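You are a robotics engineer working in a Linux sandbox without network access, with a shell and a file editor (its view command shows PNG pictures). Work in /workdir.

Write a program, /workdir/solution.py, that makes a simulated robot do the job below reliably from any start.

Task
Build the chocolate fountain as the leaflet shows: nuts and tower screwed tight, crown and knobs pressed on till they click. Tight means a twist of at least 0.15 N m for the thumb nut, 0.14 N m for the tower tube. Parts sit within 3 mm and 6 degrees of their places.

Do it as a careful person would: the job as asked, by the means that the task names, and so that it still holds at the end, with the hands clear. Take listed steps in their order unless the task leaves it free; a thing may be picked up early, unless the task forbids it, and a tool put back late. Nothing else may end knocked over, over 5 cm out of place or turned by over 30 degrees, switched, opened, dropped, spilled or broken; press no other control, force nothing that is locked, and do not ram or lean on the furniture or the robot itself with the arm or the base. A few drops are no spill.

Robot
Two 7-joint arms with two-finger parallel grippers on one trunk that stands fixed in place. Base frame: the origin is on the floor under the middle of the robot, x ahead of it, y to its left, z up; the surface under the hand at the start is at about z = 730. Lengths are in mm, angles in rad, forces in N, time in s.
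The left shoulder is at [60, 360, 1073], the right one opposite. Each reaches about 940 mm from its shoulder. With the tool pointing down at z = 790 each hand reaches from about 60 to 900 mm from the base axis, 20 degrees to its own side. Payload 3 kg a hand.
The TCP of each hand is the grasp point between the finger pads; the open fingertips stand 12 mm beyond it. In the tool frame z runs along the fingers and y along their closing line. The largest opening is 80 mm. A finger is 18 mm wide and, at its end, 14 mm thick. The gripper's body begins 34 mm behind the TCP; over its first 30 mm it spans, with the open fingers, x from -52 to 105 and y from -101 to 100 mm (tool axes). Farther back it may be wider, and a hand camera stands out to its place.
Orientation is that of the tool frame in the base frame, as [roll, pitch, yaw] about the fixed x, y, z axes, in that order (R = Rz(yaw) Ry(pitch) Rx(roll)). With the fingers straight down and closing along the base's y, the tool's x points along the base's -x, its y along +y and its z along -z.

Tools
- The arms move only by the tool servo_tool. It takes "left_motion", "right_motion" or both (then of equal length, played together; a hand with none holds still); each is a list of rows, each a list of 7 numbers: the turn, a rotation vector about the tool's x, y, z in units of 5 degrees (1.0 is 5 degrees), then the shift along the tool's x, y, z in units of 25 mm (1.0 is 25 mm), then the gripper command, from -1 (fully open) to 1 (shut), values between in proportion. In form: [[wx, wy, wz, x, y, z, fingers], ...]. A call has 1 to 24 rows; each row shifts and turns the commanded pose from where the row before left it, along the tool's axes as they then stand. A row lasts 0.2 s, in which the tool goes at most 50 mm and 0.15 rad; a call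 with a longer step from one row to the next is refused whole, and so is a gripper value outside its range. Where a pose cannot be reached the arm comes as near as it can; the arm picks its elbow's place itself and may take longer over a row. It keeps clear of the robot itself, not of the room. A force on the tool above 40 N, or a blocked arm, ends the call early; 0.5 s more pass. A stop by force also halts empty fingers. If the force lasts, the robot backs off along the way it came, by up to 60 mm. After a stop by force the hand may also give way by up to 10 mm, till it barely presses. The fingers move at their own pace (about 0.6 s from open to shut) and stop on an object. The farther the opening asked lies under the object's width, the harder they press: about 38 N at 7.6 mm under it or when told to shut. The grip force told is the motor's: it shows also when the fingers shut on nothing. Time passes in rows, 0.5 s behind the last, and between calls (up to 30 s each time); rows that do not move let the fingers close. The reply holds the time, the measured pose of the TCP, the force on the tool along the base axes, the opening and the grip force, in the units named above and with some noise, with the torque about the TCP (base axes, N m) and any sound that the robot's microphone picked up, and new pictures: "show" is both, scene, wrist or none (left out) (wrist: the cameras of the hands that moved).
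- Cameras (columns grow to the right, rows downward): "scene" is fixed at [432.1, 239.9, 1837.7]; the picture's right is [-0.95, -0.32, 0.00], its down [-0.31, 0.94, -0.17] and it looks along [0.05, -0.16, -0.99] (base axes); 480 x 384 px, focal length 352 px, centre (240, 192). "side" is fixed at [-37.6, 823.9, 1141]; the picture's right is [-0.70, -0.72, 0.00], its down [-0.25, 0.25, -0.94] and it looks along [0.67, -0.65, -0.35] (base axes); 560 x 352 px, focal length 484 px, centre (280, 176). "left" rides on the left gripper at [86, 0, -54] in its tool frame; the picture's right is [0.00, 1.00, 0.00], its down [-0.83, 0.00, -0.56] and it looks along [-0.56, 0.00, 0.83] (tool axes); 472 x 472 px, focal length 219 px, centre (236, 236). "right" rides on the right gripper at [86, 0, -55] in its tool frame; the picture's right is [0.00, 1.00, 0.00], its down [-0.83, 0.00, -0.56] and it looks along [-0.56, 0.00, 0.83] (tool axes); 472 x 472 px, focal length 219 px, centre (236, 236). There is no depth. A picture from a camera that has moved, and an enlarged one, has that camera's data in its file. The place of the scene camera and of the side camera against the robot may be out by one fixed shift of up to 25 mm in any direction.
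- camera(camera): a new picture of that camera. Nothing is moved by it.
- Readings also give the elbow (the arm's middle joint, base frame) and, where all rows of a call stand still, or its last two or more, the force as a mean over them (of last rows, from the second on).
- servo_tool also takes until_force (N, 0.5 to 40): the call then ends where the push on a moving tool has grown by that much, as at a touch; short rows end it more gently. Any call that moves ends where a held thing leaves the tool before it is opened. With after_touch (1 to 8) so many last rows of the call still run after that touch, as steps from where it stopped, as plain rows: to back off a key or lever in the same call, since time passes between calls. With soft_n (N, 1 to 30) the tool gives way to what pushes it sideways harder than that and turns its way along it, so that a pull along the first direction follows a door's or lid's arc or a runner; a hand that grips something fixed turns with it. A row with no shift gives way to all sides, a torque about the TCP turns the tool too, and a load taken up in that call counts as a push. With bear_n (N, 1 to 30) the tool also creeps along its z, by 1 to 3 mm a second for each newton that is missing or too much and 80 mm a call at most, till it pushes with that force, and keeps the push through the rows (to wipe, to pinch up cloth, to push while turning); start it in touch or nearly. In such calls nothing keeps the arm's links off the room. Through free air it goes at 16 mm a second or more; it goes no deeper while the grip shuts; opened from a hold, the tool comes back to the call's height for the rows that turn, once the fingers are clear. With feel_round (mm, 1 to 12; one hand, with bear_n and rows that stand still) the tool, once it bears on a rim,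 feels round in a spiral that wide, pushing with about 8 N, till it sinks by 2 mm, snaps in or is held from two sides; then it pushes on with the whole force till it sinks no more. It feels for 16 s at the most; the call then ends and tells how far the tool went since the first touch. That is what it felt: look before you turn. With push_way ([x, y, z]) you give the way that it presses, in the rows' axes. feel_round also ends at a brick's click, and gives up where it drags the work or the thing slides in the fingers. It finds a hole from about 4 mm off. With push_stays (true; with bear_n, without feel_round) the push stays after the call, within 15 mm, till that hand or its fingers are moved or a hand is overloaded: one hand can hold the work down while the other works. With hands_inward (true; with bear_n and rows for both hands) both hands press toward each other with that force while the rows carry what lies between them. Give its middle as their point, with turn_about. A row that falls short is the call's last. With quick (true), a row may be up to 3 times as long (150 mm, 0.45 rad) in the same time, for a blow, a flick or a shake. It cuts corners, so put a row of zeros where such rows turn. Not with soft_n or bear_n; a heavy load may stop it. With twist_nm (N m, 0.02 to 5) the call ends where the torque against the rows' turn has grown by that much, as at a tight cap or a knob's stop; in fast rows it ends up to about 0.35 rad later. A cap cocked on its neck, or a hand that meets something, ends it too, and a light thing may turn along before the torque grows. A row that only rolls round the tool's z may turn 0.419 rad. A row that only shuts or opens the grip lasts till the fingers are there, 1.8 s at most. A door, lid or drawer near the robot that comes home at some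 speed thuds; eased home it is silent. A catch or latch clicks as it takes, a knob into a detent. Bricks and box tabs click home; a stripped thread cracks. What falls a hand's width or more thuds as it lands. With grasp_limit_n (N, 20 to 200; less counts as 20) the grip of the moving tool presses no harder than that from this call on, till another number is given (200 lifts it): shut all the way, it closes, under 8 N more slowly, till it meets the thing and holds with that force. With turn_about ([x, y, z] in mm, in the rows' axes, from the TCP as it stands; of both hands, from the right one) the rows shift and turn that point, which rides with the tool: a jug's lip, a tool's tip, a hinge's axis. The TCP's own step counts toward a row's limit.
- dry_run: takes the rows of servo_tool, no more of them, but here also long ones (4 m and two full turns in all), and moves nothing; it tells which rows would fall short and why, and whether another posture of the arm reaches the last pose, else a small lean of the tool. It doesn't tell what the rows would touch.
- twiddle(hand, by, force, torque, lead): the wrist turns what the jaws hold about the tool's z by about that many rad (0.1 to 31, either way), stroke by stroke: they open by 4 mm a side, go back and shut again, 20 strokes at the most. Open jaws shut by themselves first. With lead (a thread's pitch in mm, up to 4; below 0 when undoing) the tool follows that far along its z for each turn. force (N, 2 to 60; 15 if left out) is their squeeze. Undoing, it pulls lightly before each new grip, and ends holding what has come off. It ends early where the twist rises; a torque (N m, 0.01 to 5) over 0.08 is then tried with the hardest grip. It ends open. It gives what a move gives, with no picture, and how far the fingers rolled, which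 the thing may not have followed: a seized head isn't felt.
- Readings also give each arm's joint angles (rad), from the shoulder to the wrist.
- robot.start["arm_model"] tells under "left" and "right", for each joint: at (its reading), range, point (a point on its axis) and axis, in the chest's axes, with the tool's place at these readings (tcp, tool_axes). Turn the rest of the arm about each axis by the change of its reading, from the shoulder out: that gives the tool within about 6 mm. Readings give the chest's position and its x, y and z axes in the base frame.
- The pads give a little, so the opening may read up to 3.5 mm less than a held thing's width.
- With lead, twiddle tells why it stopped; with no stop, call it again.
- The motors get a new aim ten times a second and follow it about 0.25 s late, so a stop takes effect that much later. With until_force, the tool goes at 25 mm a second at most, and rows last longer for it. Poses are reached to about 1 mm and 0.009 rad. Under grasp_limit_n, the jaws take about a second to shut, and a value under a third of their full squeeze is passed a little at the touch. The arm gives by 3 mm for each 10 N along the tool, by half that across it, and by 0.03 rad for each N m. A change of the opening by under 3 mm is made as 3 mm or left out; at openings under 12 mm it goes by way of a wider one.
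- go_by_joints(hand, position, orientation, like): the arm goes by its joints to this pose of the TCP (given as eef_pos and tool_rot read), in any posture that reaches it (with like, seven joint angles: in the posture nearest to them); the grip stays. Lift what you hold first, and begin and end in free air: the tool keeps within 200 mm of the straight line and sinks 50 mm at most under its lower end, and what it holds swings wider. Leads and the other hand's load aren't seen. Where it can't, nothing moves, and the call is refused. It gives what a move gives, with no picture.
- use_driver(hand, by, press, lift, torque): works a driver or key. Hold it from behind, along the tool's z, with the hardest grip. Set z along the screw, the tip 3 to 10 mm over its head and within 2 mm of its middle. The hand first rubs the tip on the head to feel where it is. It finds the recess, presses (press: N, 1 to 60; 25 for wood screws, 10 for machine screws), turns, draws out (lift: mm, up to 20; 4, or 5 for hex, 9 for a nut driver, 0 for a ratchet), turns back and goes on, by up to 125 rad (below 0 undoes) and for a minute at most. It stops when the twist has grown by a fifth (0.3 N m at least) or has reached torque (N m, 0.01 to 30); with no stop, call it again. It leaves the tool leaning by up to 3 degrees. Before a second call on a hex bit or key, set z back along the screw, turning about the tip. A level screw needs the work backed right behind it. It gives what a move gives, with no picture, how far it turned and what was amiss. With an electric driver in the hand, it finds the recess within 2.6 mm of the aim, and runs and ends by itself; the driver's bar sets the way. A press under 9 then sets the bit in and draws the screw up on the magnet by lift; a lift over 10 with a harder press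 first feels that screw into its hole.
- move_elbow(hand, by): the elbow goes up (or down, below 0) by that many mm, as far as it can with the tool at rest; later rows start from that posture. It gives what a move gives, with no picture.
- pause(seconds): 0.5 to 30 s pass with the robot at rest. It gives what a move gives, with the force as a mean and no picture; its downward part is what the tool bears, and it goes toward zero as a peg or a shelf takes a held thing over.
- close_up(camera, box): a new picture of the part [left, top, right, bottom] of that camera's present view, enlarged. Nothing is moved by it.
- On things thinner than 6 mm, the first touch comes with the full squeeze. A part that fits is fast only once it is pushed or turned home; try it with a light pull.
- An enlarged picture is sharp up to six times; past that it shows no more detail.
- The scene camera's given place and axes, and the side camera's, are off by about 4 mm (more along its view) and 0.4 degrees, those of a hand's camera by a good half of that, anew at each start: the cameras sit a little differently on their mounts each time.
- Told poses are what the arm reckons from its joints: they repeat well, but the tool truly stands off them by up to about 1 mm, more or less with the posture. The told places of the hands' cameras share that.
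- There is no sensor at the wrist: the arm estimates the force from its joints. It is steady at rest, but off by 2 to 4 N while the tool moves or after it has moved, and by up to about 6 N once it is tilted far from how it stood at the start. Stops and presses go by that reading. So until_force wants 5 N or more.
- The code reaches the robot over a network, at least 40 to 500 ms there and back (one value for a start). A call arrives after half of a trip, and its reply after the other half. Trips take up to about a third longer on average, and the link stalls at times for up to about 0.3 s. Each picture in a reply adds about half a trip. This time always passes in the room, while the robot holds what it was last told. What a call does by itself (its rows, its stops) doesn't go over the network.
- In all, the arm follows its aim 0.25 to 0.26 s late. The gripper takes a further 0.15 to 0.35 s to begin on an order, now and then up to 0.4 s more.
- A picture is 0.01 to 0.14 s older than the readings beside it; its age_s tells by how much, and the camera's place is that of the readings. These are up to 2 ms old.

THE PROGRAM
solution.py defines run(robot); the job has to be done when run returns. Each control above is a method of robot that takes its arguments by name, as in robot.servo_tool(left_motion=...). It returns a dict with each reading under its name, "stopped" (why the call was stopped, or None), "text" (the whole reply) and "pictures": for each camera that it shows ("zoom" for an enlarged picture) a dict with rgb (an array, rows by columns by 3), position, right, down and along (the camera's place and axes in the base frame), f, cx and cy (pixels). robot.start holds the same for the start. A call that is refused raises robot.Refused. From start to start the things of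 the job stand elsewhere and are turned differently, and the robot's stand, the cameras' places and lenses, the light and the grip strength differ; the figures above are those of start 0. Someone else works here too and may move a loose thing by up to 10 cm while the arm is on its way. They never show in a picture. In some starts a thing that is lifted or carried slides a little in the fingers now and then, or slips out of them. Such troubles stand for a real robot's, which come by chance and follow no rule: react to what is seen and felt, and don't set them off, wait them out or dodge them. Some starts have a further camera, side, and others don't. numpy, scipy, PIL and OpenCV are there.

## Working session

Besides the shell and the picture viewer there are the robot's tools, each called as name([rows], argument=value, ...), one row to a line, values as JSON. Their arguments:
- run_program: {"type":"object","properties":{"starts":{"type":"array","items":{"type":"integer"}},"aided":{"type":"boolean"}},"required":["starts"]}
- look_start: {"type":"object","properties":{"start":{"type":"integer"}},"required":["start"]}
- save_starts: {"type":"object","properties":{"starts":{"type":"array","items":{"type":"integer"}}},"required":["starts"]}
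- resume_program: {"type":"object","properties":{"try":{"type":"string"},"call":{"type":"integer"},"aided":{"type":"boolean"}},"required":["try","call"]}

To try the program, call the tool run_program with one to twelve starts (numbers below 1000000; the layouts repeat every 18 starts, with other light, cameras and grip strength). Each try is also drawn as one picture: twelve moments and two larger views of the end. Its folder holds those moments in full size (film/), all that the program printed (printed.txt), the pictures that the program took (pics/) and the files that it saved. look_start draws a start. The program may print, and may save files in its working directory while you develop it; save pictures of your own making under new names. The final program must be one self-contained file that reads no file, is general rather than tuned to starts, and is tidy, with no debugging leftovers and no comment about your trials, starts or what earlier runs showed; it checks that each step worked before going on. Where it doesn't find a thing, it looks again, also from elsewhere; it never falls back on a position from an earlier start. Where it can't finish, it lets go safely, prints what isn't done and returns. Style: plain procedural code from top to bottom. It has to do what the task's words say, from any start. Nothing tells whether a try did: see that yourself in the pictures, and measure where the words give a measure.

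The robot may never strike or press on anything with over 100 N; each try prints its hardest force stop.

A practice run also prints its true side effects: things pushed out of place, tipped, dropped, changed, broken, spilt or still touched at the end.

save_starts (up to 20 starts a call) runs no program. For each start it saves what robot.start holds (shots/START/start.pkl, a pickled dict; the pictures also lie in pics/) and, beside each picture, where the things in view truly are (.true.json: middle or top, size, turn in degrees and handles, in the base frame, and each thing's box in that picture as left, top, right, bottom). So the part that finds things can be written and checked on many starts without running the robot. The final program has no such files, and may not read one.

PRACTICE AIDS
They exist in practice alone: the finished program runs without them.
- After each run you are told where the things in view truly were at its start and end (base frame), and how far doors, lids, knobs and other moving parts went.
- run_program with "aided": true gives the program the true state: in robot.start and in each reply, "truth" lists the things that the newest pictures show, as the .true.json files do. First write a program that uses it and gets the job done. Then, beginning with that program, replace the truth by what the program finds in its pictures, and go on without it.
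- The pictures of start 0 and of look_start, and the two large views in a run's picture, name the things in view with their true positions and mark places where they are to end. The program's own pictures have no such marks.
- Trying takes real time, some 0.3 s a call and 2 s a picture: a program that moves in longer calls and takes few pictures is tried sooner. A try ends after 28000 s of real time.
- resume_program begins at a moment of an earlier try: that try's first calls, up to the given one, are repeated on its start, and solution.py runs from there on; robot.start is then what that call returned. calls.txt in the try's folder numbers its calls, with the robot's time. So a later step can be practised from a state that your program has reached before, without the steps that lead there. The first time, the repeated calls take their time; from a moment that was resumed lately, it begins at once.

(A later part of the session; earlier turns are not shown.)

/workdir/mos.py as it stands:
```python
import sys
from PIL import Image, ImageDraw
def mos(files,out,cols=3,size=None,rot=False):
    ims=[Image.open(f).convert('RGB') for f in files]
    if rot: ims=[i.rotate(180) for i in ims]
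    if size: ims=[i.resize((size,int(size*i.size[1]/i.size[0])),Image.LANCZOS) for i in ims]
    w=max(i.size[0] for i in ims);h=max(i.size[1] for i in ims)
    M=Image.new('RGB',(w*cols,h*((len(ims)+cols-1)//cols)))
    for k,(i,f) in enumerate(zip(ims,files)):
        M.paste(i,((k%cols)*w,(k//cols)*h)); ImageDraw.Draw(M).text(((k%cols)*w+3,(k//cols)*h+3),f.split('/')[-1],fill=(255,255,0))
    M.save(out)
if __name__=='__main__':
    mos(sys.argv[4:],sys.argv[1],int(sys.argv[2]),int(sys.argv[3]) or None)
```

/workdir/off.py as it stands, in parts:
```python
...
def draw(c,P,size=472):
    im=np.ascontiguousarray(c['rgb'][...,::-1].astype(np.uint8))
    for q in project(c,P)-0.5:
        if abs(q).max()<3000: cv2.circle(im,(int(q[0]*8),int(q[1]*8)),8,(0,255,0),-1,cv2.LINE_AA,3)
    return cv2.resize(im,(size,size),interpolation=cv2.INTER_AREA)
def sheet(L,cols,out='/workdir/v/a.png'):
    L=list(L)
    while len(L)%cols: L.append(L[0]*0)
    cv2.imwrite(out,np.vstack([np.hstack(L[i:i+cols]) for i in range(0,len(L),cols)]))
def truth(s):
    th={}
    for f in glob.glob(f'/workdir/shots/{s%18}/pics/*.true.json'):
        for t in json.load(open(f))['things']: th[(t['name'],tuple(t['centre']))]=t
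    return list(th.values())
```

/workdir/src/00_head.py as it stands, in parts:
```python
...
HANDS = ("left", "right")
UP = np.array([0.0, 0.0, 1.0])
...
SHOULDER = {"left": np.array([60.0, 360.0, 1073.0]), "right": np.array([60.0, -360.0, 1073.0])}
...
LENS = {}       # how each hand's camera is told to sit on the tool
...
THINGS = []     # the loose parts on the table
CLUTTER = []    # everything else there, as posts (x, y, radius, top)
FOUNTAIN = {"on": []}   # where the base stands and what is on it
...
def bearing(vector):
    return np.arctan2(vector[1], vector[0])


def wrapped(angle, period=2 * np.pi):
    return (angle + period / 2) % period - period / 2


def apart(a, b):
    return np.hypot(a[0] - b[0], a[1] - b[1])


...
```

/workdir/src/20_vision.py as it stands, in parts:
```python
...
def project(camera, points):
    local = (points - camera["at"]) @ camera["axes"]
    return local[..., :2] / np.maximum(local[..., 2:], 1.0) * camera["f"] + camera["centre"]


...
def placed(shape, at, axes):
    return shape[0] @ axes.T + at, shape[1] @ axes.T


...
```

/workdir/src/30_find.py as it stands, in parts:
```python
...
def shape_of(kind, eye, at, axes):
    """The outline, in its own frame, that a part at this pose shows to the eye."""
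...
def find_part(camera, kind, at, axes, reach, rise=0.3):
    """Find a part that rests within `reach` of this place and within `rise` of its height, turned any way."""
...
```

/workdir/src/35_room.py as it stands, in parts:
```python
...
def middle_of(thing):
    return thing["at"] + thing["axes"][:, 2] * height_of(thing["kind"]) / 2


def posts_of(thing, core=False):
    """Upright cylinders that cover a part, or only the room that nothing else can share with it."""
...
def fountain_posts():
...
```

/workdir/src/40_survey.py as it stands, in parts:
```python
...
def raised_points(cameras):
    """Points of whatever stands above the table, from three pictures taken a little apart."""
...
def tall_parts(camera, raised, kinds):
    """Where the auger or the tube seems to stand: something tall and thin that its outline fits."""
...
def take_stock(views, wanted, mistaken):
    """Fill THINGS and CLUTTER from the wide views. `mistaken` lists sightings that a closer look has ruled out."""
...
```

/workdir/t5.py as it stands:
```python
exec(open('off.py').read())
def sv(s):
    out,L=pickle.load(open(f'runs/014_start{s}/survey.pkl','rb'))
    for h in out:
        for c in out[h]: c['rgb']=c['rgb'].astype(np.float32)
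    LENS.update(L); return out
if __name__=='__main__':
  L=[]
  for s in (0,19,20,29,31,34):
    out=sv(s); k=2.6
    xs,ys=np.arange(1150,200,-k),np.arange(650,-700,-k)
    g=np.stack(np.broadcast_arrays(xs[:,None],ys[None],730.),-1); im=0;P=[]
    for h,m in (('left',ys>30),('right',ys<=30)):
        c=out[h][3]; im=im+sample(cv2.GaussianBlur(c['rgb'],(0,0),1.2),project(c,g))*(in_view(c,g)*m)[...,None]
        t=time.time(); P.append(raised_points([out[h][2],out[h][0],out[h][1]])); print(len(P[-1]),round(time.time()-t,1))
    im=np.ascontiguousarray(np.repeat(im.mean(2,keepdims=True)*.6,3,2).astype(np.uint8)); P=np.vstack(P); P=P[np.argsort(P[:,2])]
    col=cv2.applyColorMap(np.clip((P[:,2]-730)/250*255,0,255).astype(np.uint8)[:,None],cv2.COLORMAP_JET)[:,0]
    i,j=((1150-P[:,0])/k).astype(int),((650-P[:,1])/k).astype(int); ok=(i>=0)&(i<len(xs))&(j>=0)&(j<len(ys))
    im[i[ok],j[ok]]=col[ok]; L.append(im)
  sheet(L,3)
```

```bash
cd /workdir; cat src/40_survey.py; cat build.py dev_tail.py off.py sh.sh
```

```text
# ---------------------------------------------------------------- surveying the table

def raised_points(cameras):
    """Points of whatever stands above the table, from three pictures taken a little apart."""
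    greys = []
    for camera in cameras:
        light = np.log(camera["rgb"] + 20)
        greys.append(cv2.GaussianBlur(light, (0, 0), 0.8) - cv2.GaussianBlur(light, (0, 0), 5))
    first = cameras[0]
    rows, columns = first["rgb"].shape[:2]
    pixels = np.stack(np.meshgrid(np.arange(columns), np.arange(int(0.8 * rows))), -1) + 0.5
    rays = (np.dstack([(pixels - first["centre"]) / first["f"], np.ones(pixels.shape[:2])]) @ first["axes"].T)
    rays = (rays / np.maximum(-rays[..., 2:], 0.05)).astype(np.float32)
    depths = (first["at"][2] - TABLE) / np.arange(0.38, 2.6, 0.025)
    own = sample(greys[0], pixels)
    costs = np.zeros((len(depths), *pixels.shape[:2]), np.float32)
    for cost, depth in zip(costs, depths):
        for camera, grey in zip(cameras[1:], greys[1:]):
            cost += cv2.blur(abs(sample(grey, project(camera, first["at"] + rays * depth)) - own).sum(2), (7, 7))
    best = costs.argmin(0)
    points = first["at"] + rays * depths[best][..., None]
    rival = np.where(abs(np.arange(len(depths))[:, None, None] - best) > 3, costs, np.inf).min(0)
    sure = (costs.min(0) + 0.02 < 0.6 * rival) & (abs(cv2.medianBlur(best.astype(np.uint8), 5) - best) < 2)
    for camera in cameras:
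        sure &= in_view(camera, points)
    sure = cv2.morphologyEx(sure.astype(np.uint8), cv2.MORPH_OPEN, np.ones((3, 3))) > 0
    return points[sure & (points[..., 2] > TABLE + 18)]


def tints(rgb):
    """Red against green, green against blue, and brightness, as logarithms."""
    red, green, blue = np.moveaxis(np.log(rgb + 8), -1, 0)
    return np.stack([red - green, green - blue, green], -1)


def tints_at(camera, points):
    return tints(sample(camera["rgb"], project(camera, points)[None])[0])


def overhead(camera):
    """The picture redrawn on a level just over the table, a pixel to a millimetre: rows along x, columns along y."""
    xs, ys = np.arange(220.0, 1060.0), np.round(camera["at"][1]) + np.arange(-390.0, 390.0)
    grid = np.stack(np.broadcast_arrays(xs[:, None], ys[None, :], TABLE + 15), -1)
    rgb = sample(cv2.GaussianBlur(camera["rgb"], (0, 0), 0.5), project(camera, grid))
    seen = in_view(camera, grid)
    tint = tints(rgb)
    wood = np.median(tint[180:560, 240:540][seen[180:560, 240:540]], axis=0)
    return {"grid": grid, "edges": edge_map(rgb) * seen[..., None], "tint": tint, "seen": seen, "wood": wood}


def ring_scores(camera, view, rings):
    """For each place in the overhead view, how well a part with these rings would lie on edges there."""
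    eye, grid = camera["at"], view["grid"]
    total, count = np.zeros(grid.shape[:2], np.float32), 0
    for radius, z in rings:
        scale = (eye[2] - grid[0, 0, 2]) / (eye[2] - TABLE - z)
        size = int(radius * scale) + 2
        across, along = np.meshgrid(*2 * [np.arange(-size, size + 1.0)])
        band = np.maximum(1 - abs(np.hypot(across, along) - radius * scale), 0)
        double = 2 * np.arctan2(along, across)
        score = sum(cv2.filter2D(view["edges"][..., k], -1, band * wave(double) / band.sum())
                    for k, wave in enumerate((np.cos, np.sin)))
        total += sample(score, (eye + (grid - eye) * scale - grid[0, 0])[..., 1::-1] + 0.5)
        count += 1
    return total / count


def peaks(score, gap, least, most):
    found = np.argwhere((score == cv2.dilate(score, np.ones((gap, gap)))) & (score > least))
    return [tuple(index) for index in found[np.argsort(-score[tuple(found.T)])][:most]]


def colour_amiss(camera, kind, at, wood):
    """How far the colour at this place is from that of the part; much, if no bare table is round it."""
    part = PARTS[kind]
    around = tints_at(camera, outline([(core_of(kind) + 12, 0)])[0] + at)
    bare = (abs(around[:, 0] - wood[0]) < 0.17) & (around[:, 1] > wood[1] - 0.28)
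    if bare.mean() < 0.3:
        return 1.0
    table = np.append(wood[:2], np.median(around[bare, 2]))
    colour = np.median(tints_at(camera, outline([part["spot"]])[0] + at), axis=0) - table
    return abs(colour - np.clip(colour, *part["colour"])) @ (2.0, 2.0, 0.7)


def standing_parts(camera, view, kinds):
    """Where low parts of these kinds seem to stand: by their rings, their colour and their whole outline."""
    found = []
    for kind in kinds:
        score = ring_scores(camera, view, PARTS[kind]["rings"])
        places = [(index, np.append(view["grid"][index][:2], TABLE)) for index in peaks(score, 21, 0.4, 30)]
        ranked = sorted(((score[index] - colour_amiss(camera, kind, at, view["wood"]), at) for index, at in places),
                        key=lambda entry: -entry[0])
        for merit, at in ranked[:5 if kind in ("thumb nut", "sleeve") else 2]:
            if merit > 0.4:
                at, axes, share = find_part(camera, kind, at, np.eye(3), 2.0, 2.0)
                found.append({"kind": kind, "at": at * (1, 1, 0) + TABLE * UP, "axes": axes, "score": (merit + share) / 2})
    return found


def lying_tubes(camera, view, known, raised):
    """Where a tube seems to lie: a grey bar of the right height that its outline fits."""
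    grid = view["grid"][::3, ::3]
    grey = np.clip((view["wood"] - view["tint"])[..., :2].sum(2) / 0.5, 0, 1) * view["seen"]
    grey = cv2.blur(grey.astype(np.float32), (3, 3))[::3, ::3].copy()
    for thing in known:
        grey[np.linalg.norm(grid - thing["at"] - 15 * UP, axis=2) < core_of(thing["kind"]) + 3] = 0
    across, along = np.meshgrid(*2 * [np.arange(-84.0, 85.0, 3.0)])
    angles, scores = np.radians(np.arange(0, 180, 6)), []
    for angle in angles:
        u, v = along * np.cos(angle) + across * np.sin(angle), across * np.cos(angle) - along * np.sin(angle)
        bar, left, right, ends = (cv2.filter2D(grey, -1, mask / mask.sum()) for mask in (
            (abs(u) < 60) & (abs(v) < 10), (abs(u) < 60) & (abs(v - 25) < 5), (abs(u) < 60) & (abs(v + 25) < 5),
            (abs(abs(u) - 76) < 8) & (abs(v) < 10)))
        scores.append(bar - 0.5 * np.minimum(left, right) - 0.2 * (left + right) - 0.4 * ends)
    found, best = [], np.max(scores, 0)
    for index in peaks(best, 13, 0.2, 5):
        angle = angles[np.argmax([score[index] for score in scores])]
        for way in (heading(angle), -heading(angle)):
            axes = turn(lean_of(way * np.cos(0.05) - UP * np.sin(0.05)))
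            at = np.append(grid[index][:2], TABLE + 20) - 62 * axes[:, 2]
            at, axes, share = find_part(camera, "tube", at, axes, 13.0, 1.0)
            local = (raised - at) @ axes
            support = ((np.hypot(local[:, 0], local[:, 1]) < 24) & (abs(local[:, 2] - 62) < 62)).sum()
            score = 0.7 * share + 0.3 * best[index] + 0.2 * min(support / 300, 1)
            found.append({"kind": "tube", "at": at, "axes": axes, "score": score})
    return found


def tall_parts(camera, raised, kinds):
    """Where the auger or the tube seems to stand: something tall and thin that its outline fits."""
    tall = raised[(raised[:, 2] > TABLE + 60) & (raised[:, 2] < TABLE + 165)]
    _, first, counts = np.unique(tall[:, :2] // 12, axis=0, return_index=True, return_counts=True)
    spots = []
    for middle in tall[first[counts > 4]]:
        distance = np.linalg.norm((tall - middle)[:, :2], axis=1)
        near = tall[distance < 32]
        if (distance < 65).sum() < 1.4 * len(near) and all(apart(middle, spot) > 35 for _, spot in spots):
            spots.append((np.percentile(near[:, 2], 90), np.median(near, axis=0)))
    found = []
    for _, spot in sorted(spots, key=lambda entry: -entry[0])[:4]:
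        for kind, rise in (("auger", 12), ("tube", 0), ("tube", 12)):
            if kind in kinds:
                at, axes, share = find_part(camera, kind, np.append(spot[:2], TABLE + rise), np.eye(3), 14.0)
                found.append({"kind": kind, "at": at, "axes": axes, "score": share})
    return found


def stand_posts(camera, auger):
    """Posts for the auger's stand: its cup, its board and the peg on that."""
    corners = np.array([(-30, -30, 0), (108, -30, 0), (108, 30, 0), (-30, 30, 0)], float)
    edges = [(np.linspace(a, b, 20), np.tile((b - a) / np.linalg.norm(b - a), (20, 1)))
             for a, b in zip(corners, np.roll(corners, 1, axis=0))]
    at, axes, share = locate(camera, joined(*edges, outline([(11, 21.5, 76, 0)])), auger["at"], np.eye(3),
                             (3, 3, 0, 0, 0, np.pi), pivot=auger["at"])
    posts = [(x, y, 11, 0) for x in np.linspace(-20, 98, 8) for y in (-20, 0, 20)] + [(76, 0, 13, 22)]
    return posts_at([(0, 0, 18.5, 33)] + posts * (share > 0.3), at, axes)


def wide_views(shift):
    """Both cameras look over the table from three places, and then closely. Returns their four pictures each."""
    views = {hand: [] for hand in HANDS}
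    for x, out, lean in ((400, 0, -0.25), (490, 0, -0.25), (400, 90, -0.25), (450, 0, 0.15)):
        rows = {}
        for hand, side in zip(HANDS, (1, -1)):
            axes = facing(0, (0, lean, 0))
            at = np.array([x, 30 + side * (250 + out), TABLE + 500]) + shift - axes @ LENS[hand]["at"]
            rows[hand] = rows_through(hand, route(hand, pose(hand), (at, axes), TABLE + 330))
        count = max(len(each) for each in rows.values())
        rows = {hand: each + still(hand, count - len(each)) for hand, each in rows.items()}
        for first in range(0, count, 24):
            reply = call("servo_tool", show="wrist" if lean < 0 and first + 24 >= count else "none",
                         **{hand + "_motion": each[first:first + 24] for hand, each in rows.items()})
        for hand in HANDS:
            if lean < 0:
                views[hand].append(camera_from(reply["pictures"][hand], hand))
                continue
            side = 0.36 * LENS[hand]["size"][0]
            tiles = [[call("close_up", camera=hand, box=[x, y, x + side, y + side])["pictures"]["zoom"]
                      for x in LENS[hand]["centre"][0] - np.array([side, 0])] for y in (0.0, side)]
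            whole = np.vstack([np.hstack([tile["rgb"] for tile in row]) for row in tiles])
            views[hand].append(camera_from(dict(tiles[0][0], rgb=whole), hand))
    return views


def base_yaw(camera, at):
    """Which way the base is turned: its dark panel lies on its -x side."""
    patch = np.array([(x, y, 24.0) for x in range(-135, -85, 10) for y in range(-55, 56, 10)])
    yaws = np.radians(np.arange(0, 360, 2))
    reds = [np.minimum(tints_at(camera, patch @ spin(yaw).T + at) @ (2, 2, 1), 6.0).mean() for yaw in yaws]
    return yaws[np.argmin(reds)]


def take_stock(views, wanted, mistaken):
    """Fill THINGS and CLUTTER from the wide views. `mistaken` lists sightings that a closer look has ruled out."""
    raised = np.vstack([raised_points(views[hand][:3]) for hand in HANDS])
    cameras = [(views[hand][3], overhead(views[hand][3])) for hand in HANDS]
    THINGS.clear()

    def admit(sightings, least):
        for thing in sorted(sightings, key=lambda thing: -thing["score"]):
            ruled_out = any(kind == thing["kind"] and apart(at, thing["at"]) < 12 for kind, at in mistaken)
            missing = wanted.count(thing["kind"]) > sum(other["kind"] == thing["kind"] for other in THINGS)
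            middle = middle_of(thing)
            room = all(apart(middle, post) > post[2] + core_of(thing["kind"]) - 14
                       for post in [*fountain_posts(), *(post for other in THINGS for post in posts_of(other, True))])
            if thing["score"] > least and missing and room and not ruled_out:
                THINGS.append(thing)

    bases = [(thing, camera) for camera, view in cameras for thing in standing_parts(camera, view, ["base"])]
    if bases and not FOUNTAIN["on"]:
        base, camera = max(bases, key=lambda entry: entry[0]["score"])
        FOUNTAIN.update(at=base["at"], axes=spin(base_yaw(camera, base["at"])))
    if "at" not in FOUNTAIN:
        raise Trouble("the base was not found")
    admit([thing for camera, _ in cameras for thing in tall_parts(camera, raised, wanted)], 0.33)
    admit([thing for camera, view in cameras
           for thing in standing_parts(camera, view, set(wanted) - {"tube", "auger"})], 0.45)
    if "tube" in wanted:
        admit([thing for camera, view in cameras for thing in lying_tubes(camera, view, THINGS, raised)], 0.35)

    known = np.array([*fountain_posts(), *(post for thing in THINGS for post in posts_of(thing))])
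    gaps = np.hypot(raised[:, :1] - known[:, 0], raised[:, 1:2] - known[:, 1]) - known[:, 2]
    raised = raised[gaps.min(1) > 16]
    cells, cell, counts = np.unique(raised[:, :2] // 12, axis=0, return_inverse=True, return_counts=True)
    CLUTTER[:] = [(*(cells[k] + 0.5) * 12, 4.0, np.percentile(raised[cell.ravel() == k, 2], 75))
                  for k in np.flatnonzero(counts > 3)]
    for auger in (thing for thing in THINGS if thing["kind"] == "auger"):
        FOUNTAIN["stand"] = stand_posts(min(cameras, key=lambda entry: apart(entry[0]["at"], auger["at"]))[0], auger)
    CLUTTER.extend(FOUNTAIN.get("stand", []))


"""build.py [exp.py|-|final] [run_dir checkpoint]"""
import sys,glob,pickle
src=''.join(open(f).read() for f in sorted(glob.glob('/workdir/src/*.py')))
if sys.argv[1]!='final':
    ck=None
    if len(sys.argv)>2:
        ck=open(f'/workdir/runs/{sys.argv[2]}/ck_{sys.argv[3]}.pkl','rb').read()
        print('resume try',sys.argv[2],'call',pickle.loads(ck)[0])
    src+=f'\n_RESUME={ck!r}\n'+open('/workdir/dev_tail.py').read()+open(sys.argv[1]).read()
open('/workdir/solution.py','w').write(src)
compile(src,'s','exec')

# ================= DEV =================
import pickle as _pk, time as _time, re as _re
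np.set_printoptions(precision=2,suppress=True,linewidth=170)
_LOG=open('log.txt','w')
def log(*a):
    print(*a,file=_LOG,flush=True)
class _Dev:
    def __init__(s,r,n): s.r=r; s.n=n; s.h='left'; s.start=r.start; s.Refused=r.Refused
    def __getattr__(s,name):
        f=getattr(s.r,name)
        def g(**k):
            s.n+=1
            try: rep=f(**k)
            except s.r.Refused as e:
                log(f'#{s.n} {name} REFUSED {e}'); raise
            h=k.get('hand') or ('left' if 'left_motion' in k else 'right' if 'right_motion' in k else getattr(s,'h','left')); s.h=h
            o={a:(len(b) if a.endswith('_motion') else b) for a,b in k.items() if a not in('hand','box')}
            if h+'_eef_pos' in rep:
                t=rep['text']
                extra=[l for l in t.split('\n') if l.strip() and not _re.match(r'(t:|left_|right_|chest|truth|left joints|right joints)',l)]
                log(f"#{s.n} {name[:5]} {' '.join(f'{a}={b}' for a,b in o.items()).replace('_motion','')} t{rep['t']:.0f} {np.array(rep[h+'_eef_pos'])} F{np.array(rep[h+'_ft_force'])} M{np.array(rep[h+'_moment'])} o{rep[h+'_opening']} g{rep[h+'_grip_force']}",' | '.join(extra)[:400])
            elif name=='dry_run': log(f'#{s.n} dry',rep['text'][:200])
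            return rep
        return g
_N=[0]
def overlay(c,P,name,col=(0,255,0)):
    im=np.ascontiguousarray(c['rgb'][...,::-1].astype(np.uint8))
    for q in project(c,P)-0.5:
        if abs(q).max()<3000: cv2.circle(im,(int(q[0]*8),int(q[1]*8)),8,col,-1,cv2.LINE_AA,3)
    _N[0]+=1
    cv2.imwrite(f'o{NOW["robot"].n:03d}_{_N[0]:03d}_{name}.jpg',im,[1,88])
_locate=locate
def locate(camera,shape,near,axes,*a,**k):
    r=_locate(camera,shape,near,axes,*a,**k)
    log('    loc',r[0],'moved',r[0]-near,'tilt',np.degrees(lean_of(r[1][:,2])[:2]),'dyaw',round(np.degrees(turn_of(r[1]@axes.T)[2]),1),'share',round(r[2],2))
    overlay(camera,placed(shape,r[0],r[1])[0],'loc')
    return r
_camera_from=camera_from
def camera_from(picture,hand):
    c=_camera_from(picture,hand)
    _pk.dump(dict(c,rgb=cv2.imencode('.png',picture['rgb'])[1]),open(f'c{NOW["robot"].n:03d}.pkl','wb'))
    return c
_solve_mount=solve_mount
def solve_mount(hand,*a):
    r=_solve_mount(hand,*a); log('    mount',hand,MOUNT[hand][:3],np.degrees(MOUNT[hand][3:]),'misfit',round(r,2)); return r
_STATE=('JAWS','LENS','MOUNT','HELD','THINGS','FOUNTAIN')
X={}
def checkpoint(name):
    n=NOW['robot'].n
    _pk.dump((n,{k:globals()[k] for k in _STATE+('X',)},{k:v for k,v in NOW.items() if k not in('robot','pictures','truth','text')}),open(f'ck_{name}.pkl','wb'))
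    log(f'=== checkpoint {name} call {n}')
def dev_begin(robot):
    if _RESUME:
        n,st,now=_pk.loads(_RESUME)
        for k,v in st.items():
            g=globals()[k]
            g.extend(v) if isinstance(g,list) else g.update(v)
        NOW.update(now); NOW.update(robot.start); NOW['robot']=_Dev(robot,n)
        return True
    NOW.update(robot.start); NOW['robot']=_Dev(robot,0)
    return False
import glob,json,pickle,time
exec(''.join(open(f).read() for f in sorted(glob.glob('/workdir/src/*.py'))))
np.set_printoptions(precision=2,suppress=True,linewidth=170)
from PIL import Image
def ldjson(n,mount,opening=80):
    p=json.load(open(n+'.json')); p['rgb']=np.array(Image.open(n+'.png').convert('RGB'))
    return p
def ldcam(f):
    c=pickle.load(open(f,'rb')); c['rgb']=cv2.imdecode(c['rgb'],1).astype(np.float32); return c
def draw(c,P,size=472):
    im=np.ascontiguousarray(c['rgb'][...,::-1].astype(np.uint8))
    for q in project(c,P)-0.5:
        if abs(q).max()<3000: cv2.circle(im,(int(q[0]*8),int(q[1]*8)),8,(0,255,0),-1,cv2.LINE_AA,3)
    return cv2.resize(im,(size,size),interpolation=cv2.INTER_AREA)
def sheet(L,cols,out='/workdir/v/a.png'):
    L=list(L)
    while len(L)%cols: L.append(L[0]*0)
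    cv2.imwrite(out,np.vstack([np.hstack(L[i:i+cols]) for i in range(0,len(L),cols)]))
def truth(s):
    th={}
    for f in glob.glob(f'/workdir/shots/{s%18}/pics/*.true.json'):
        for t in json.load(open(f))['things']: th[(t['name'],tuple(t['centre']))]=t
    return list(th.values())
#!/bin/bash
# sh.sh run cols size pattern
cd /workdir/runs/$1; python3 ../../mos.py ../../v/a.png $2 $3 ${@:4}
```

```bash
cd /workdir; cat exp_common.py; cat e5.py; cat t9.py; python3 - <<'E'
exec(open('off.py').read())
for t in truth(0): print(t)
E
```

```text
I=np.eye(3)
def three(r,z): return [(r,z,*(44*heading(a))[:2]) for a in (0,2*np.pi/3,-2*np.pi/3)]
def go(hand,at,axes,height=0):
    r=play(hand,rows_through(hand,route(hand,pose(hand),(np.array(at,float),axes),height)))
    if r['stopped']: raise Trouble(r['stopped'])
def sight(point,axes,up=70,side=68):
    return point-axes@np.array([side,0,up])
def held_pose(hand):
    p,R=pose(hand); return p+R@HELD[hand]['at'],R@HELD[hand]['axes']
def tool_for(hand,at,axes):
    R=axes@HELD[hand]['axes'].T; return at-R@HELD[hand]['at'],R
def hold(hand,at,axes):
    p,R=pose(hand); HELD[hand]={'at':(at-p)@R,'axes':R.T@axes}
def check_hold(hand,shape,reach):
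    p,R=pose(hand); a,B=held_pose(hand)
    c=look(hand,placed(shape,a,B)[0],5)
    a,B,s=locate(c,shape,a,B,reach,R,p)
    if s>0.5: hold(hand,a,B)
def see(hand,shape,at,axes=I,reach=(8,8,.3,0,0,0)):
    c=look(hand,placed(shape,at,axes)[0],reach[0]+3)
    return locate(c,shape,np.array(at,float),axes,reach)
def snap(hand,at,r,name):
    c=look(hand,np.array(at,float),r); overlay(c,np.array([at],float),name)
def pick(h,shape,near,yaw,grip_z,opening,height=860,holes=None,limit=None,shut=0):
    ax=facing(yaw); near=np.array([*near,730.]); top=shape[0][:,2].max()
    JAWS[h]=opening
    go(h,sight(near+UP*top,ax,60),ax,height)
    at,A,s=see(h,shape,near)
    if holes:
        c=look(h,outline([(55,4)])[0]+at,3)
        at,A,s=locate(c,joined(shape,holes),at,I,(1,1,.3,0,0,1.1))
    go(h,at+UP*(top+20),ax); settle(h,at+UP*(top+20),ax)
    glide(h,at+UP*grip_z,step=10,until_force=10)
    set_jaws(h,shut,**({'grasp_limit_n':limit} if limit else {}))
    hold(h,at,A); HELD[h]['at'][1]=0
    glide(h,pose(h)[0]+UP*40,step=20)
I=np.eye(3)
def three(r,z): return [(r,z,*(44*heading(a))[:2]) for a in (0,2*np.pi/3,-2*np.pi/3)]
def go(hand,at,axes,height=0):
    r=play(hand,rows_through(hand,route(hand,pose(hand),(np.array(at,float),axes),height)))
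    if r['stopped']: raise Trouble(r['stopped'])
def sight(point,axes,up=70,side=68):
    return point-axes@np.array([side,0,up])
def held_pose(hand):
    p,R=pose(hand); return p+R@HELD[hand]['at'],R@HELD[hand]['axes']
def tool_for(hand,at,axes):
    R=axes@HELD[hand]['axes'].T; return at-R@HELD[hand]['at'],R
def hold(hand,at,axes):
    p,R=pose(hand); HELD[hand]={'at':(at-p)@R,'axes':R.T@axes}
def check_hold(hand,shape,reach):
    p,R=pose(hand); a,B=held_pose(hand)
    c=look(hand,placed(shape,a,B)[0],5)
    a,B,s=locate(c,shape,a,B,reach,R,p)
    if s>0.5: hold(hand,a,B)
def see(hand,shape,at,axes=I,reach=(8,8,.3,0,0,0)):
    c=look(hand,placed(shape,at,axes)[0],reach[0]+3)
    return locate(c,shape,np.array(at,float),axes,reach)
def snap(hand,at,r,name):
    c=look(hand,np.array(at,float),r); overlay(c,np.array([at],float),name)
def pick(h,shape,near,yaw,grip_z,opening,height=860,holes=None,limit=None,shut=0):
    ax=facing(yaw); near=np.array([*near,730.]); top=shape[0][:,2].max()
    JAWS[h]=opening
    go(h,sight(near+UP*top,ax,60),ax,height)
    at,A,s=see(h,shape,near)
    if holes:
        c=look(h,outline([(55,4)])[0]+at,3)
        at,A,s=locate(c,joined(shape,holes),at,I,(1,1,.3,0,0,1.1))
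    go(h,at+UP*(top+20),ax); settle(h,at+UP*(top+20),ax)
    glide(h,at+UP*grip_z,step=10,until_force=10)
    set_jaws(h,shut,**({'grasp_limit_n':limit} if limit else {}))
    hold(h,at,A); HELD[h]['at'][1]=0
    glide(h,pose(h)[0]+UP*40,step=20)
ALL=['basin','seal','foot']+['thumb nut']*3+['tube','auger','large tier','sleeve','medium tier','sleeve','small tier','crown','red knob','white knob']
def run(robot):
    dev_begin(robot)
    for h in HANDS:
        p=NOW['pictures'][h]; at,axes=pose(h)
        LENS[h]={'at':(np.array(p['position'])-at)@axes,'axes':axes.T@np.column_stack([p['right'],p['down'],p['along']]),'f':p['f'],'centre':np.array([p['cx'],p['cy']],float),'size':np.array(p['rgb'].shape[1::-1],float)}
        MOUNT[h]=np.zeros(6); JAWS[h]=80.
    out=wide_views(np.zeros(3))
    for h in HANDS:
        for c in out[h]: c['rgb']=c['rgb'].astype(np.uint8)
    _pk.dump((out,LENS),open('survey.pkl','wb'))
exec(open('t5.py').read().split("if __name__")[0].replace("exec(open('off.py').read())","exec(open('t4.py').read().split('if __name__')[0])"))
import sys
NM={'base':'fountain base','basin':'fountain basin','seal':'shaft seal','foot':'tower foot','tube':'tower tube','sleeve':'spacer sleeve','red knob':'heat knob'}
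kinds=[k for k in PARTS if k not in('tube','auger')]
def core(k): return 22 if k=='foot' else radius_of(k)
for s,new in [(s,1) for s in (0,19,20,29,31,34)]+[(s,0) for s in (1,2,4,7,9,11,13,16)]:
    t=time.time(); tr=truth(s)
    if new: out=sv(s); cams={h:out[h][3] for h in HANDS}
    else: cams={h:survey_cam(s,h) for h in HANDS}
    views={h:overhead(cams[h]) for h in HANDS}
    F=sorted([t for h in HANDS for t in standing_parts(cams[h],views[h],kinds)],key=lambda t:-t['score']); A=[]
    for f in F:
        if all(apart(f['at'],a['at'])>core(f['kind'])+core(a['kind'])-8 for a in A) and sum(a['kind']==f['kind'] for a in A)<{'thumb nut':3,'sleeve':2}.get(f['kind'],1): A.append(f)
    T=sorted([t for h in HANDS for t in lying_tubes(cams[h],views[h],A)],key=lambda t:-t['score'])
    G=[]
    if new:
        raised=np.vstack([raised_points([out[h][2],out[h][0],out[h][1]]) for h in HANDS])
        G=sorted([t for h in HANDS for t in tall_parts(cams[h],raised,('auger','tube'))],key=lambda t:-t['score'])
    def err(f):
        c=f['at']+(62*f['axes'][:,2] if f['kind']=='tube' else 0)
        return min([apart(c,t['centre']) for t in tr if t['name']==NM.get(f['kind'],f['kind'])],default=-1)
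    ok=lambda f:err(f)<{'base':36,'foot':16}.get(f['kind'],8)
    good=[f for f in A if ok(f)]
    print(s,len(good),'low',[(f['kind'],round(float(f['score']),2)) for f in good if f['score']<.68],'white',[(f['at'][:2].tolist(),round(float(f['score']),2)) for f in good if f['kind']=='white knob'],'FALSE',[(f['kind'],f['at'][:2].tolist(),round(float(f['score']),2)) for f in A if not ok(f)])
    print('     rivals',[(f['kind'],round(float(f['score']),2)) for f in F if not ok(f)][:3])
    print('     tube',[(round(err(f)),round(f['score'],2)) for f in T[:5]],'auger',[(f['kind'][0],round(err(f)),round(f['score'],2)) for f in G[:4]],round(time.time()-t))
{'name': 'fountain base', 'centre': [639.0, 150.0, 767.0], 'size': [160.0, 222.0, 75.0], 'yaw': -93.0, 'tilt': 0, 'foot_top_z': [730.0, 805.0], 'box': [115, 215, 191, 301]}
{'name': 'fountain basin', 'centre': [546.0, 359.0, 746.0], 'size': [176.0, 173.0, 32.0], 'yaw': -90.0, 'tilt': 0, 'foot_top_z': [730.0, 762.0], 'box': [202, 189, 290, 264]}
{'name': 'shaft seal', 'centre': [808.0, 211.0, 734.0], 'size': [26.0, 26.0, 9.0], 'yaw': -132.0, 'tilt': 0, 'foot_top_z': [730.0, 739.0], 'box': [185, 300, 195, 308]}
{'name': 'tower foot', 'centre': [747.0, 308.0, 741.0], 'size': [94.0, 84.0, 23.0], 'yaw': -159.0, 'tilt': 0, 'foot_top_z': [730.0, 753.0], 'box': [209, 272, 244, 299]}
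{'name': 'auger', 'centre': [700.0, -89.0, 814.0], 'size': [25.0, 25.0, 143.0], 'yaw': -97.0, 'tilt': 0, 'foot_top_z': [742.0, 885.0], 'box': [13, 284, 61, 333]}
{'name': 'large tier', 'centre': [717.0, 490.0, 743.0], 'size': [120.0, 117.0, 27.0], 'yaw': -103.0, 'tilt': 0, 'foot_top_z': [730.0, 757.0], 'box': [271, 262, 318, 296]}
{'name': 'spacer sleeve', 'centre': [448.0, 507.0, 737.0], 'size': [43.0, 43.0, 14.0], 'yaw': 115.0, 'tilt': 0, 'foot_top_z': [730.0, 744.0], 'box': [313, 167, 340, 192]}
{'name': 'medium tier', 'centre': [731.0, -229.0, 742.0], 'size': [98.0, 96.0, 25.0], 'yaw': 170.0, 'tilt': 0, 'foot_top_z': [730.0, 755.0], 'box': [0, 270, 39, 297]}
{'name': 'spacer sleeve', 'centre': [581.0, 494.0, 737.0], 'size': [43.0, 43.0, 14.0], 'yaw': 118.0, 'tilt': 0, 'foot_top_z': [730.0, 744.0], 'box': [295, 228, 317, 248]}
{'name': 'small tier', 'centre': [483.0, -222.0, 741.0], 'size': [76.0, 74.0, 23.0], 'yaw': 45.0, 'tilt': 0, 'foot_top_z': [730.0, 753.0]}
{'name': 'thumb nut', 'centre': [491.0, 191.0, 745.0], 'size': [25.0, 25.0, 30.0], 'yaw': 139.0, 'tilt': 0, 'foot_top_z': [730.0, 760.0], 'box': [150, 195, 166, 211]}
{'name': 'thumb nut', 'centre': [482.0, 239.0, 745.0], 'size': [25.0, 25.0, 30.0], 'yaw': 177.0, 'tilt': 0, 'foot_top_z': [730.0, 760.0], 'box': [175, 191, 190, 207]}
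{'name': 'thumb nut', 'centre': [485.0, -94.0, 745.0], 'size': [25.0, 25.0, 30.0], 'yaw': 112.0, 'tilt': 0, 'foot_top_z': [730.0, 760.0], 'box': [0, 193, 21, 209]}
{'name': 'tower tube', 'centre': [563.0, -50.0, 750.0], 'size': [43.0, 43.0, 124.0], 'yaw': 117.0, 'tilt': 93, 'foot_top_z': [719.0, 782.0], 'box': [12, 208, 84, 259]}
{'name': 'crown', 'centre': [447.0, -18.0, 745.0], 'size': [52.0, 52.0, 30.0], 'yaw': -8.0, 'tilt': 0, 'foot_top_z': [730.0, 760.0], 'box': [17, 166, 59, 197]}
{'name': 'heat knob', 'centre': [490.0, 59.0, 739.0], 'size': [25.0, 25.0, 18.0], 'yaw': 150.0, 'tilt': 0, 'foot_top_z': [730.0, 748.0], 'box': [83, 193, 102, 208]}
```

View /workdir/start0/pics/000_scene.png

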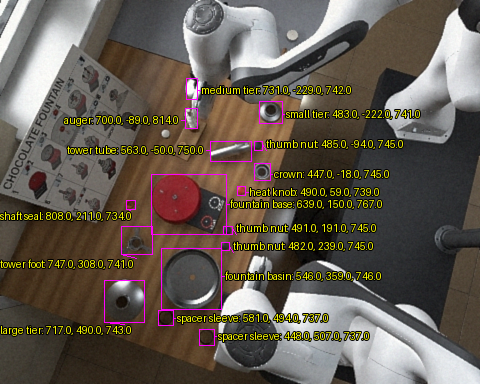

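```bash
cd /workdir; cat > t10.py <<'E'
exec(open('off.py').read())
import sys
ALL=['basin','seal','foot']+['thumb nut']*3+['tube','auger','large tier','sleeve','medium tier','sleeve','small tier','crown','red knob','white knob']
NM={'base':'fountain base','basin':'fountain basin','seal':'shaft seal','foot':'tower foot','tube':'tower tube','sleeve':'spacer sleeve','red knob':'heat knob'}
def load(f):
    views,L=pickle.load(open(f,'rb')); LENS.update(L)
    for h in HANDS:
        for c in views[h]: c['rgb']=c['rgb'].astype(np.float32)
    return views
def plot(name,extra=()):
    im=np.full((800,1400,3),255,np.uint8)
    P=lambda x,y:(int(700-y),int(1050-x))
    for col,posts in (((0,0,255),CLUTTER),((0,150,0),fountain_posts()),((255,0,0),[p for t in THINGS for p in posts_of(t)])):
        for x,y,r,t in posts: cv2.circle(im,P(x,y),int(r),col if col[2]==0 else (0,int(max(0,255-(t-730)*1.5)),255),1 if col[2]==0 else -1)
    return im
if __name__=='__main__':
  ims=[]
  for f in sys.argv[1:]:
    s=int(f.split('start')[1].split('/')[0]); t=time.time(); FOUNTAIN.clear(); FOUNTAIN['on']=[]
    views=load(f+'/survey.pkl'); take_stock(views,ALL,[]); tr=truth(s)
    def err(f):
        c=middle_of(f)
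        return min([apart(c,t['centre']) for t in tr if t['name']==NM.get(f['kind'],f['kind'])],default=-1)
    b=[t for t in tr if t['name']=='fountain base'][0]
    print(s,len(THINGS),round(time.time()-t),'base yaw err',round(np.degrees(wrapped(bearing(FOUNTAIN['axes'][:,0])-np.radians(b['yaw']+90)))),'clutter',len(CLUTTER),'stand',len(FOUNTAIN.get('stand',[])),[(t['kind'][:6],round(err(t)),round(float(t['score']),2)) for t in THINGS])
    ims.append(cv2.resize(plot(s),None,fx=.5,fy=.5,interpolation=cv2.INTER_AREA))
  sheet(ims,2)
E
python3 t10.py runs/015_start{0,19,22,34}
```

```text
0 15 25 base yaw err -1 clutter 853 stand 0 [('tube', 143, 0.46), ('basin', 3, 0.86), ('seal', 3, 0.85), ('small ', 3, 0.84), ('foot', 10, 0.83), ('large ', 2, 0.83), ('red kn', 5, 0.81), ('white ', -1, 0.81), ('thumb ', 5, 0.81), ('thumb ', 2, 0.78), ('sleeve', 2, 0.76), ('thumb ', 5, 0.75), ('sleeve', 3, 0.74), ('crown', 2, 0.69), ('medium', 3, 0.55)]
19 16 24 base yaw err 2 clutter 618 stand 26 [('auger', 6, 0.43), ('seal', 2, 0.91), ('white ', -1, 0.89), ('red kn', 4, 0.87), ('large ', 2, 0.86), ('thumb ', 1, 0.83), ('medium', 3, 0.83), ('basin', 3, 0.82), ('small ', 2, 0.79), ('thumb ', 3, 0.79), ('thumb ', 3, 0.77), ('foot', 6, 0.75), ('crown', 3, 0.7), ('sleeve', 3, 0.68), ('sleeve', 4, 0.63), ('tube', 2, 0.85)]
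22 16 24 base yaw err 2 clutter 714 stand 26 [('auger', 2, 0.39), ('crown', 2, 0.94), ('seal', 3, 0.9), ('small ', 2, 0.89), ('basin', 4, 0.89), ('large ', 3, 0.85), ('thumb ', 2, 0.85), ('foot', 13, 0.84), ('red kn', 2, 0.82), ('thumb ', 4, 0.81), ('thumb ', 3, 0.8), ('medium', 3, 0.79), ('sleeve', 3, 0.77), ('white ', -1, 0.77), ('sleeve', 4, 0.72), ('tube', 2, 0.87)]
34 16 25 base yaw err -2 clutter 622 stand 26 [('auger', 0, 0.41), ('basin', 1, 0.9), ('thumb ', 2, 0.88), ('thumb ', 6, 0.88), ('white ', -1, 0.83), ('large ', 3, 0.8), ('crown', 2, 0.79), ('seal', 6, 0.78), ('red kn', 3, 0.78), ('medium', 5, 0.78), ('thumb ', 3, 0.77), ('foot', 11, 0.76), ('small ', 2, 0.72), ('sleeve', 1, 0.66), ('sleeve', 2, 0.64), ('tube', 5, 0.75)]
```

```bash
cd /workdir; cp v/a.png v/b.png; cat > t11.py <<'E'
exec(open('t10.py').read().split("if __name__")[0])
ims=[]
for s in (0,22):
    views=load(f'runs/015_start{s}/survey.pkl')
    raised=np.vstack([raised_points(views[h][:3]) for h in HANDS])
    a=[t for t in truth(s) if t['name']=='auger'][0]; at=np.array([*a['centre'][:2],742.])
    for h in HANDS:
        c=views[h][3]
        T=tall_parts(c,raised,ALL)
        print(s,h,[(t['kind'],round(apart(t['at'],at)),round(t['score'],2)) for t in T])
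        q=project(c,at+UP*70)
        a1,A1,sh=find_part(c,'auger',at,np.eye(3),14.); print('   at truth',a1-at,sh,q)
        im=draw(c,placed(shape_of('auger',c['at'],a1,A1),a1,A1)[0],944)
        x,y=np.clip(q.astype(int),150,794); ims.append(cv2.resize(im[y-150:y+150,x-150:x+150],None,fx=1.6,fy=1.6))
    print(((np.hypot(*(raised-at)[:,:2].T)<25)&(raised[:,2]>790)).sum())
sheet(ims,4)
E
python3 t11.py
```

```text
0 left [('auger', 9, 0.4), ('tube', 15, 0.44), ('tube', 5, 0.46), ('auger', 954, 0.0), ('tube', 954, 0.0), ('tube', 954, 0.0), ('auger', 414, 0.0), ('tube', 414, 0.0), ('tube', 414, 0.0), ('auger', 256, 0.0), ('tube', 256, 0.0), ('tube', 256, 0.0)]
   at truth [-6.39  2.39  0.  ] 0.3879310344827586 [  4.05 711.45]
0 right [('auger', 1, 0.41), ('tube', 4, 0.3), ('tube', 6, 0.28), ('auger', 954, 0.0), ('tube', 954, 0.0), ('tube', 954, 0.0), ('auger', 419, 0.06), ('tube', 407, 0.11), ('tube', 409, 0.08), ('auger', 264, 0.09), ('tube', 269, 0.12), ('tube', 269, 0.12)]
   at truth [1.42 0.2  0.01] 0.4051724137931034 [638.25 713.16]
518
22 left [('auger', 610, 0.0), ('tube', 610, 0.0), ('tube', 610, 0.0), ('auger', 780, 0.0), ('tube', 780, 0.0), ('tube', 780, 0.0), ('auger', 3, 0.0), ('tube', 9, 0.3), ('tube', 2, 0.3), ('auger', 412, 0.0), ('tube', 412, 0.0), ('tube', 412, 0.0)]
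   at truth [0. 0. 0.] 0.0 [-45.99 561.57]
22 right [('auger', 601, 0.07), ('tube', 611, 0.05), ('tube', 616, 0.08), ('auger', 780, 0.0), ('tube', 780, 0.0), ('tube', 780, 0.0), ('auger', 2, 0.39), ('tube', 8, 0.29), ('tube', 7, 0.28), ('auger', 400, 0.05), ('tube', 416, 0.09), ('tube', 408, 0.09)]
   at truth [-1.69  1.62  0.  ] 0.35064935064935066 [653.54 557.1 ]
323
```

View /workdir/v/a.png

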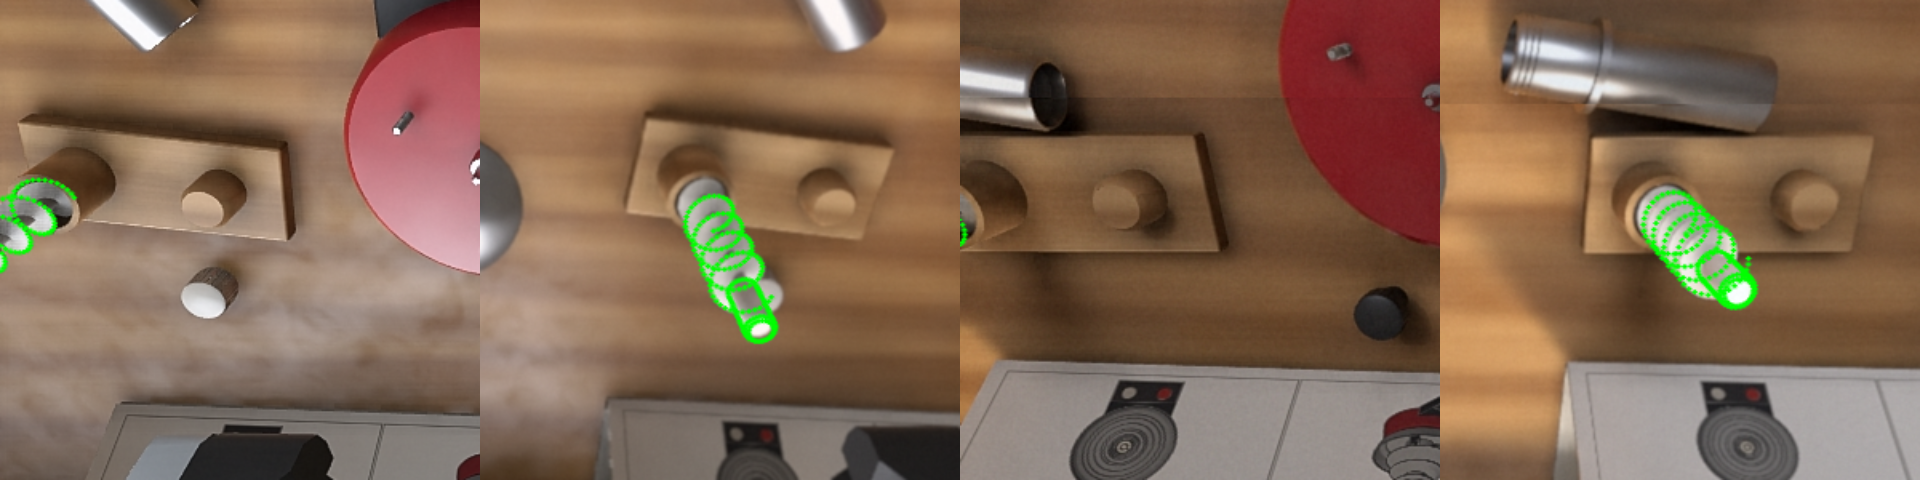

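View /workdir/v/b.png

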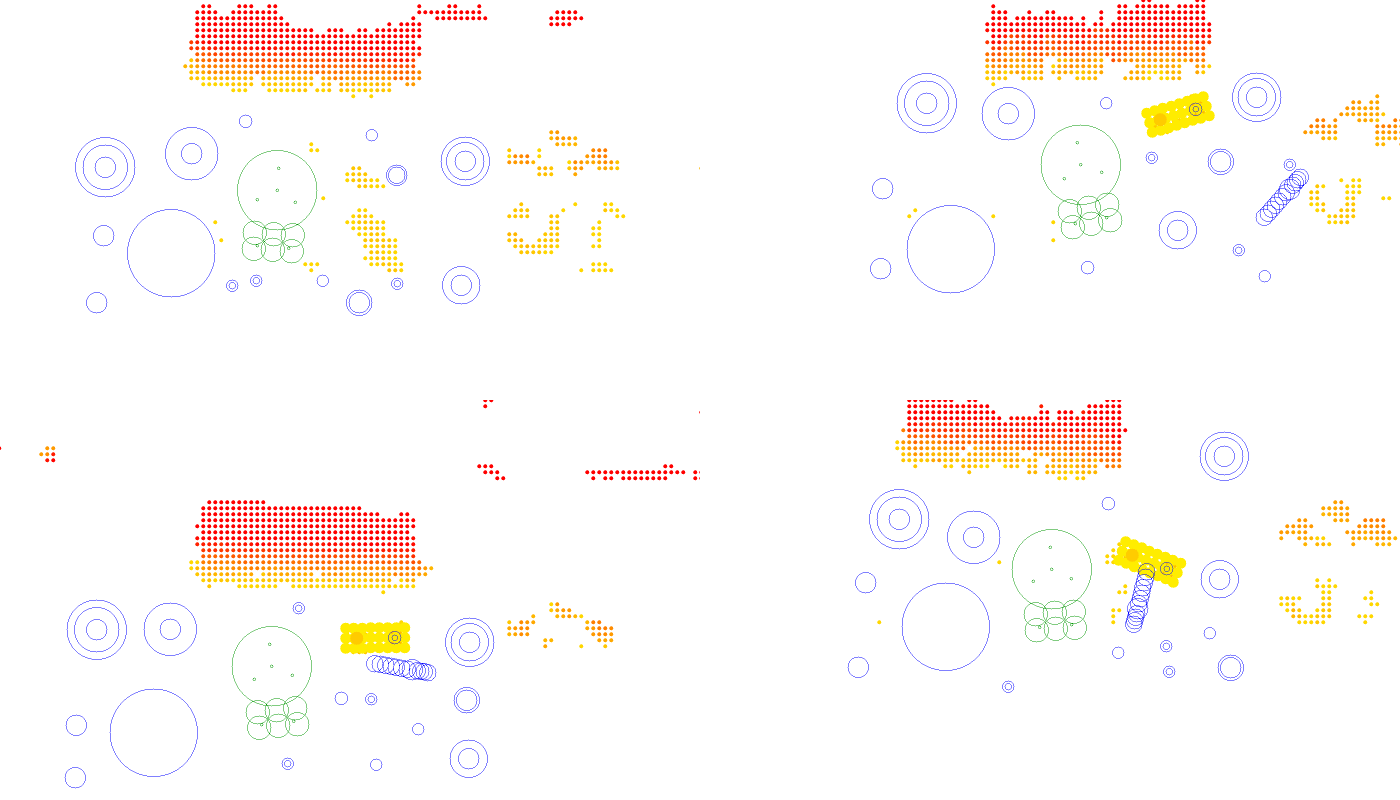

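```bash
cd /workdir; cat > t12.py <<'E'
exec(open('t10.py').read().split("if __name__")[0])
for s in range(18):
    T={t['name']:t for t in truth(s)}
    d=lambda n:[round(apart(T[n]['centre'],SHOULDER[h])) for h in HANDS] if n in T else None
    t=T['tower tube']; print(s,t['centre'],t['tilt'],t['yaw'],'tube',d('tower tube'),'auger',d('auger'),round(apart(t['centre'],T['auger']['centre'])))
views=load('runs/015_start34/survey.pkl')
c=views['right'][3]; q=project(c,np.array([*[t for t in truth(34) if t['name']=='tower tube'][0]['centre']])).astype(int)
cv2.imwrite('v/a.png',cv2.resize(c['rgb'][q[1]-150:q[1]+170,q[0]-200:q[0]+200,::-1],None,fx=1.5,fy=1.5))
E
python3 t12.py
```

```text
0 [563.0, -50.0, 750.0] 93 117.0 tube [649, 591] auger [782, 695] 142
1 [654.0, -466.0, 750.0] 93 -164.0 tube [1017, 603] auger [1015, 779] 250
2 [847.0, -170.0, 750.0] 93 -1.0 tube [949, 810] auger [800, 604] 208
3 [377.0, -2.0, 750.0] 93 180.0 tube [481, 478] auger [817, 586] 337
4 [515.0, -104.0, 750.0] 93 160.0 tube [650, 522] auger [685, 582] 62
5 [756.0, -78.0, 750.0] 93 146.0 tube [822, 751] auger [915, 670] 195
6 [542.0, -290.0, 750.0] 93 -79.0 tube [809, 487] auger [885, 633] 146
7 [674.0, -354.0, 750.0] 93 -79.0 tube [942, 614] auger [817, 545] 124
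8 [635.0, -173.0, 750.0] 93 169.0 tube [784, 605] auger [824, 672] 68
9 [728.0, 166.0, 750.0] 93 40.0 tube [696, 850] auger [935, 726] 410
10 [710.0, 17.0, 750.0] 93 113.0 tube [735, 751] auger [887, 631] 288
11 [845.0, 108.0, 750.0] 93 -15.0 tube [824, 914] auger [818, 771] 178
12 [681.0, -94.0, 750.0] 93 -10.0 tube [769, 676] auger [802, 591] 121
13 [604.0, -135.0, 750.0] 93 -162.0 tube [736, 589] auger [775, 644] 57
14 [420.0, -182.0, 750.0] 93 -141.0 tube [651, 402] auger [872, 642] 278
15 [545.0, -234.0, 750.0] 93 175.0 tube [767, 501] auger [837, 563] 77
16 [659.0, -181.0, 754.0] 83 -132.0 tube [807, 625] auger [883, 665] 76
17 [568.0, -22.0, 750.0] 93 8.0 tube [636, 610] auger [839, 702] 204[ WARN:0@0.592] global loadsave.cpp:1063 imwrite_ Unsupported depth image for selected encoder is fallbacked to CV_8U.
```

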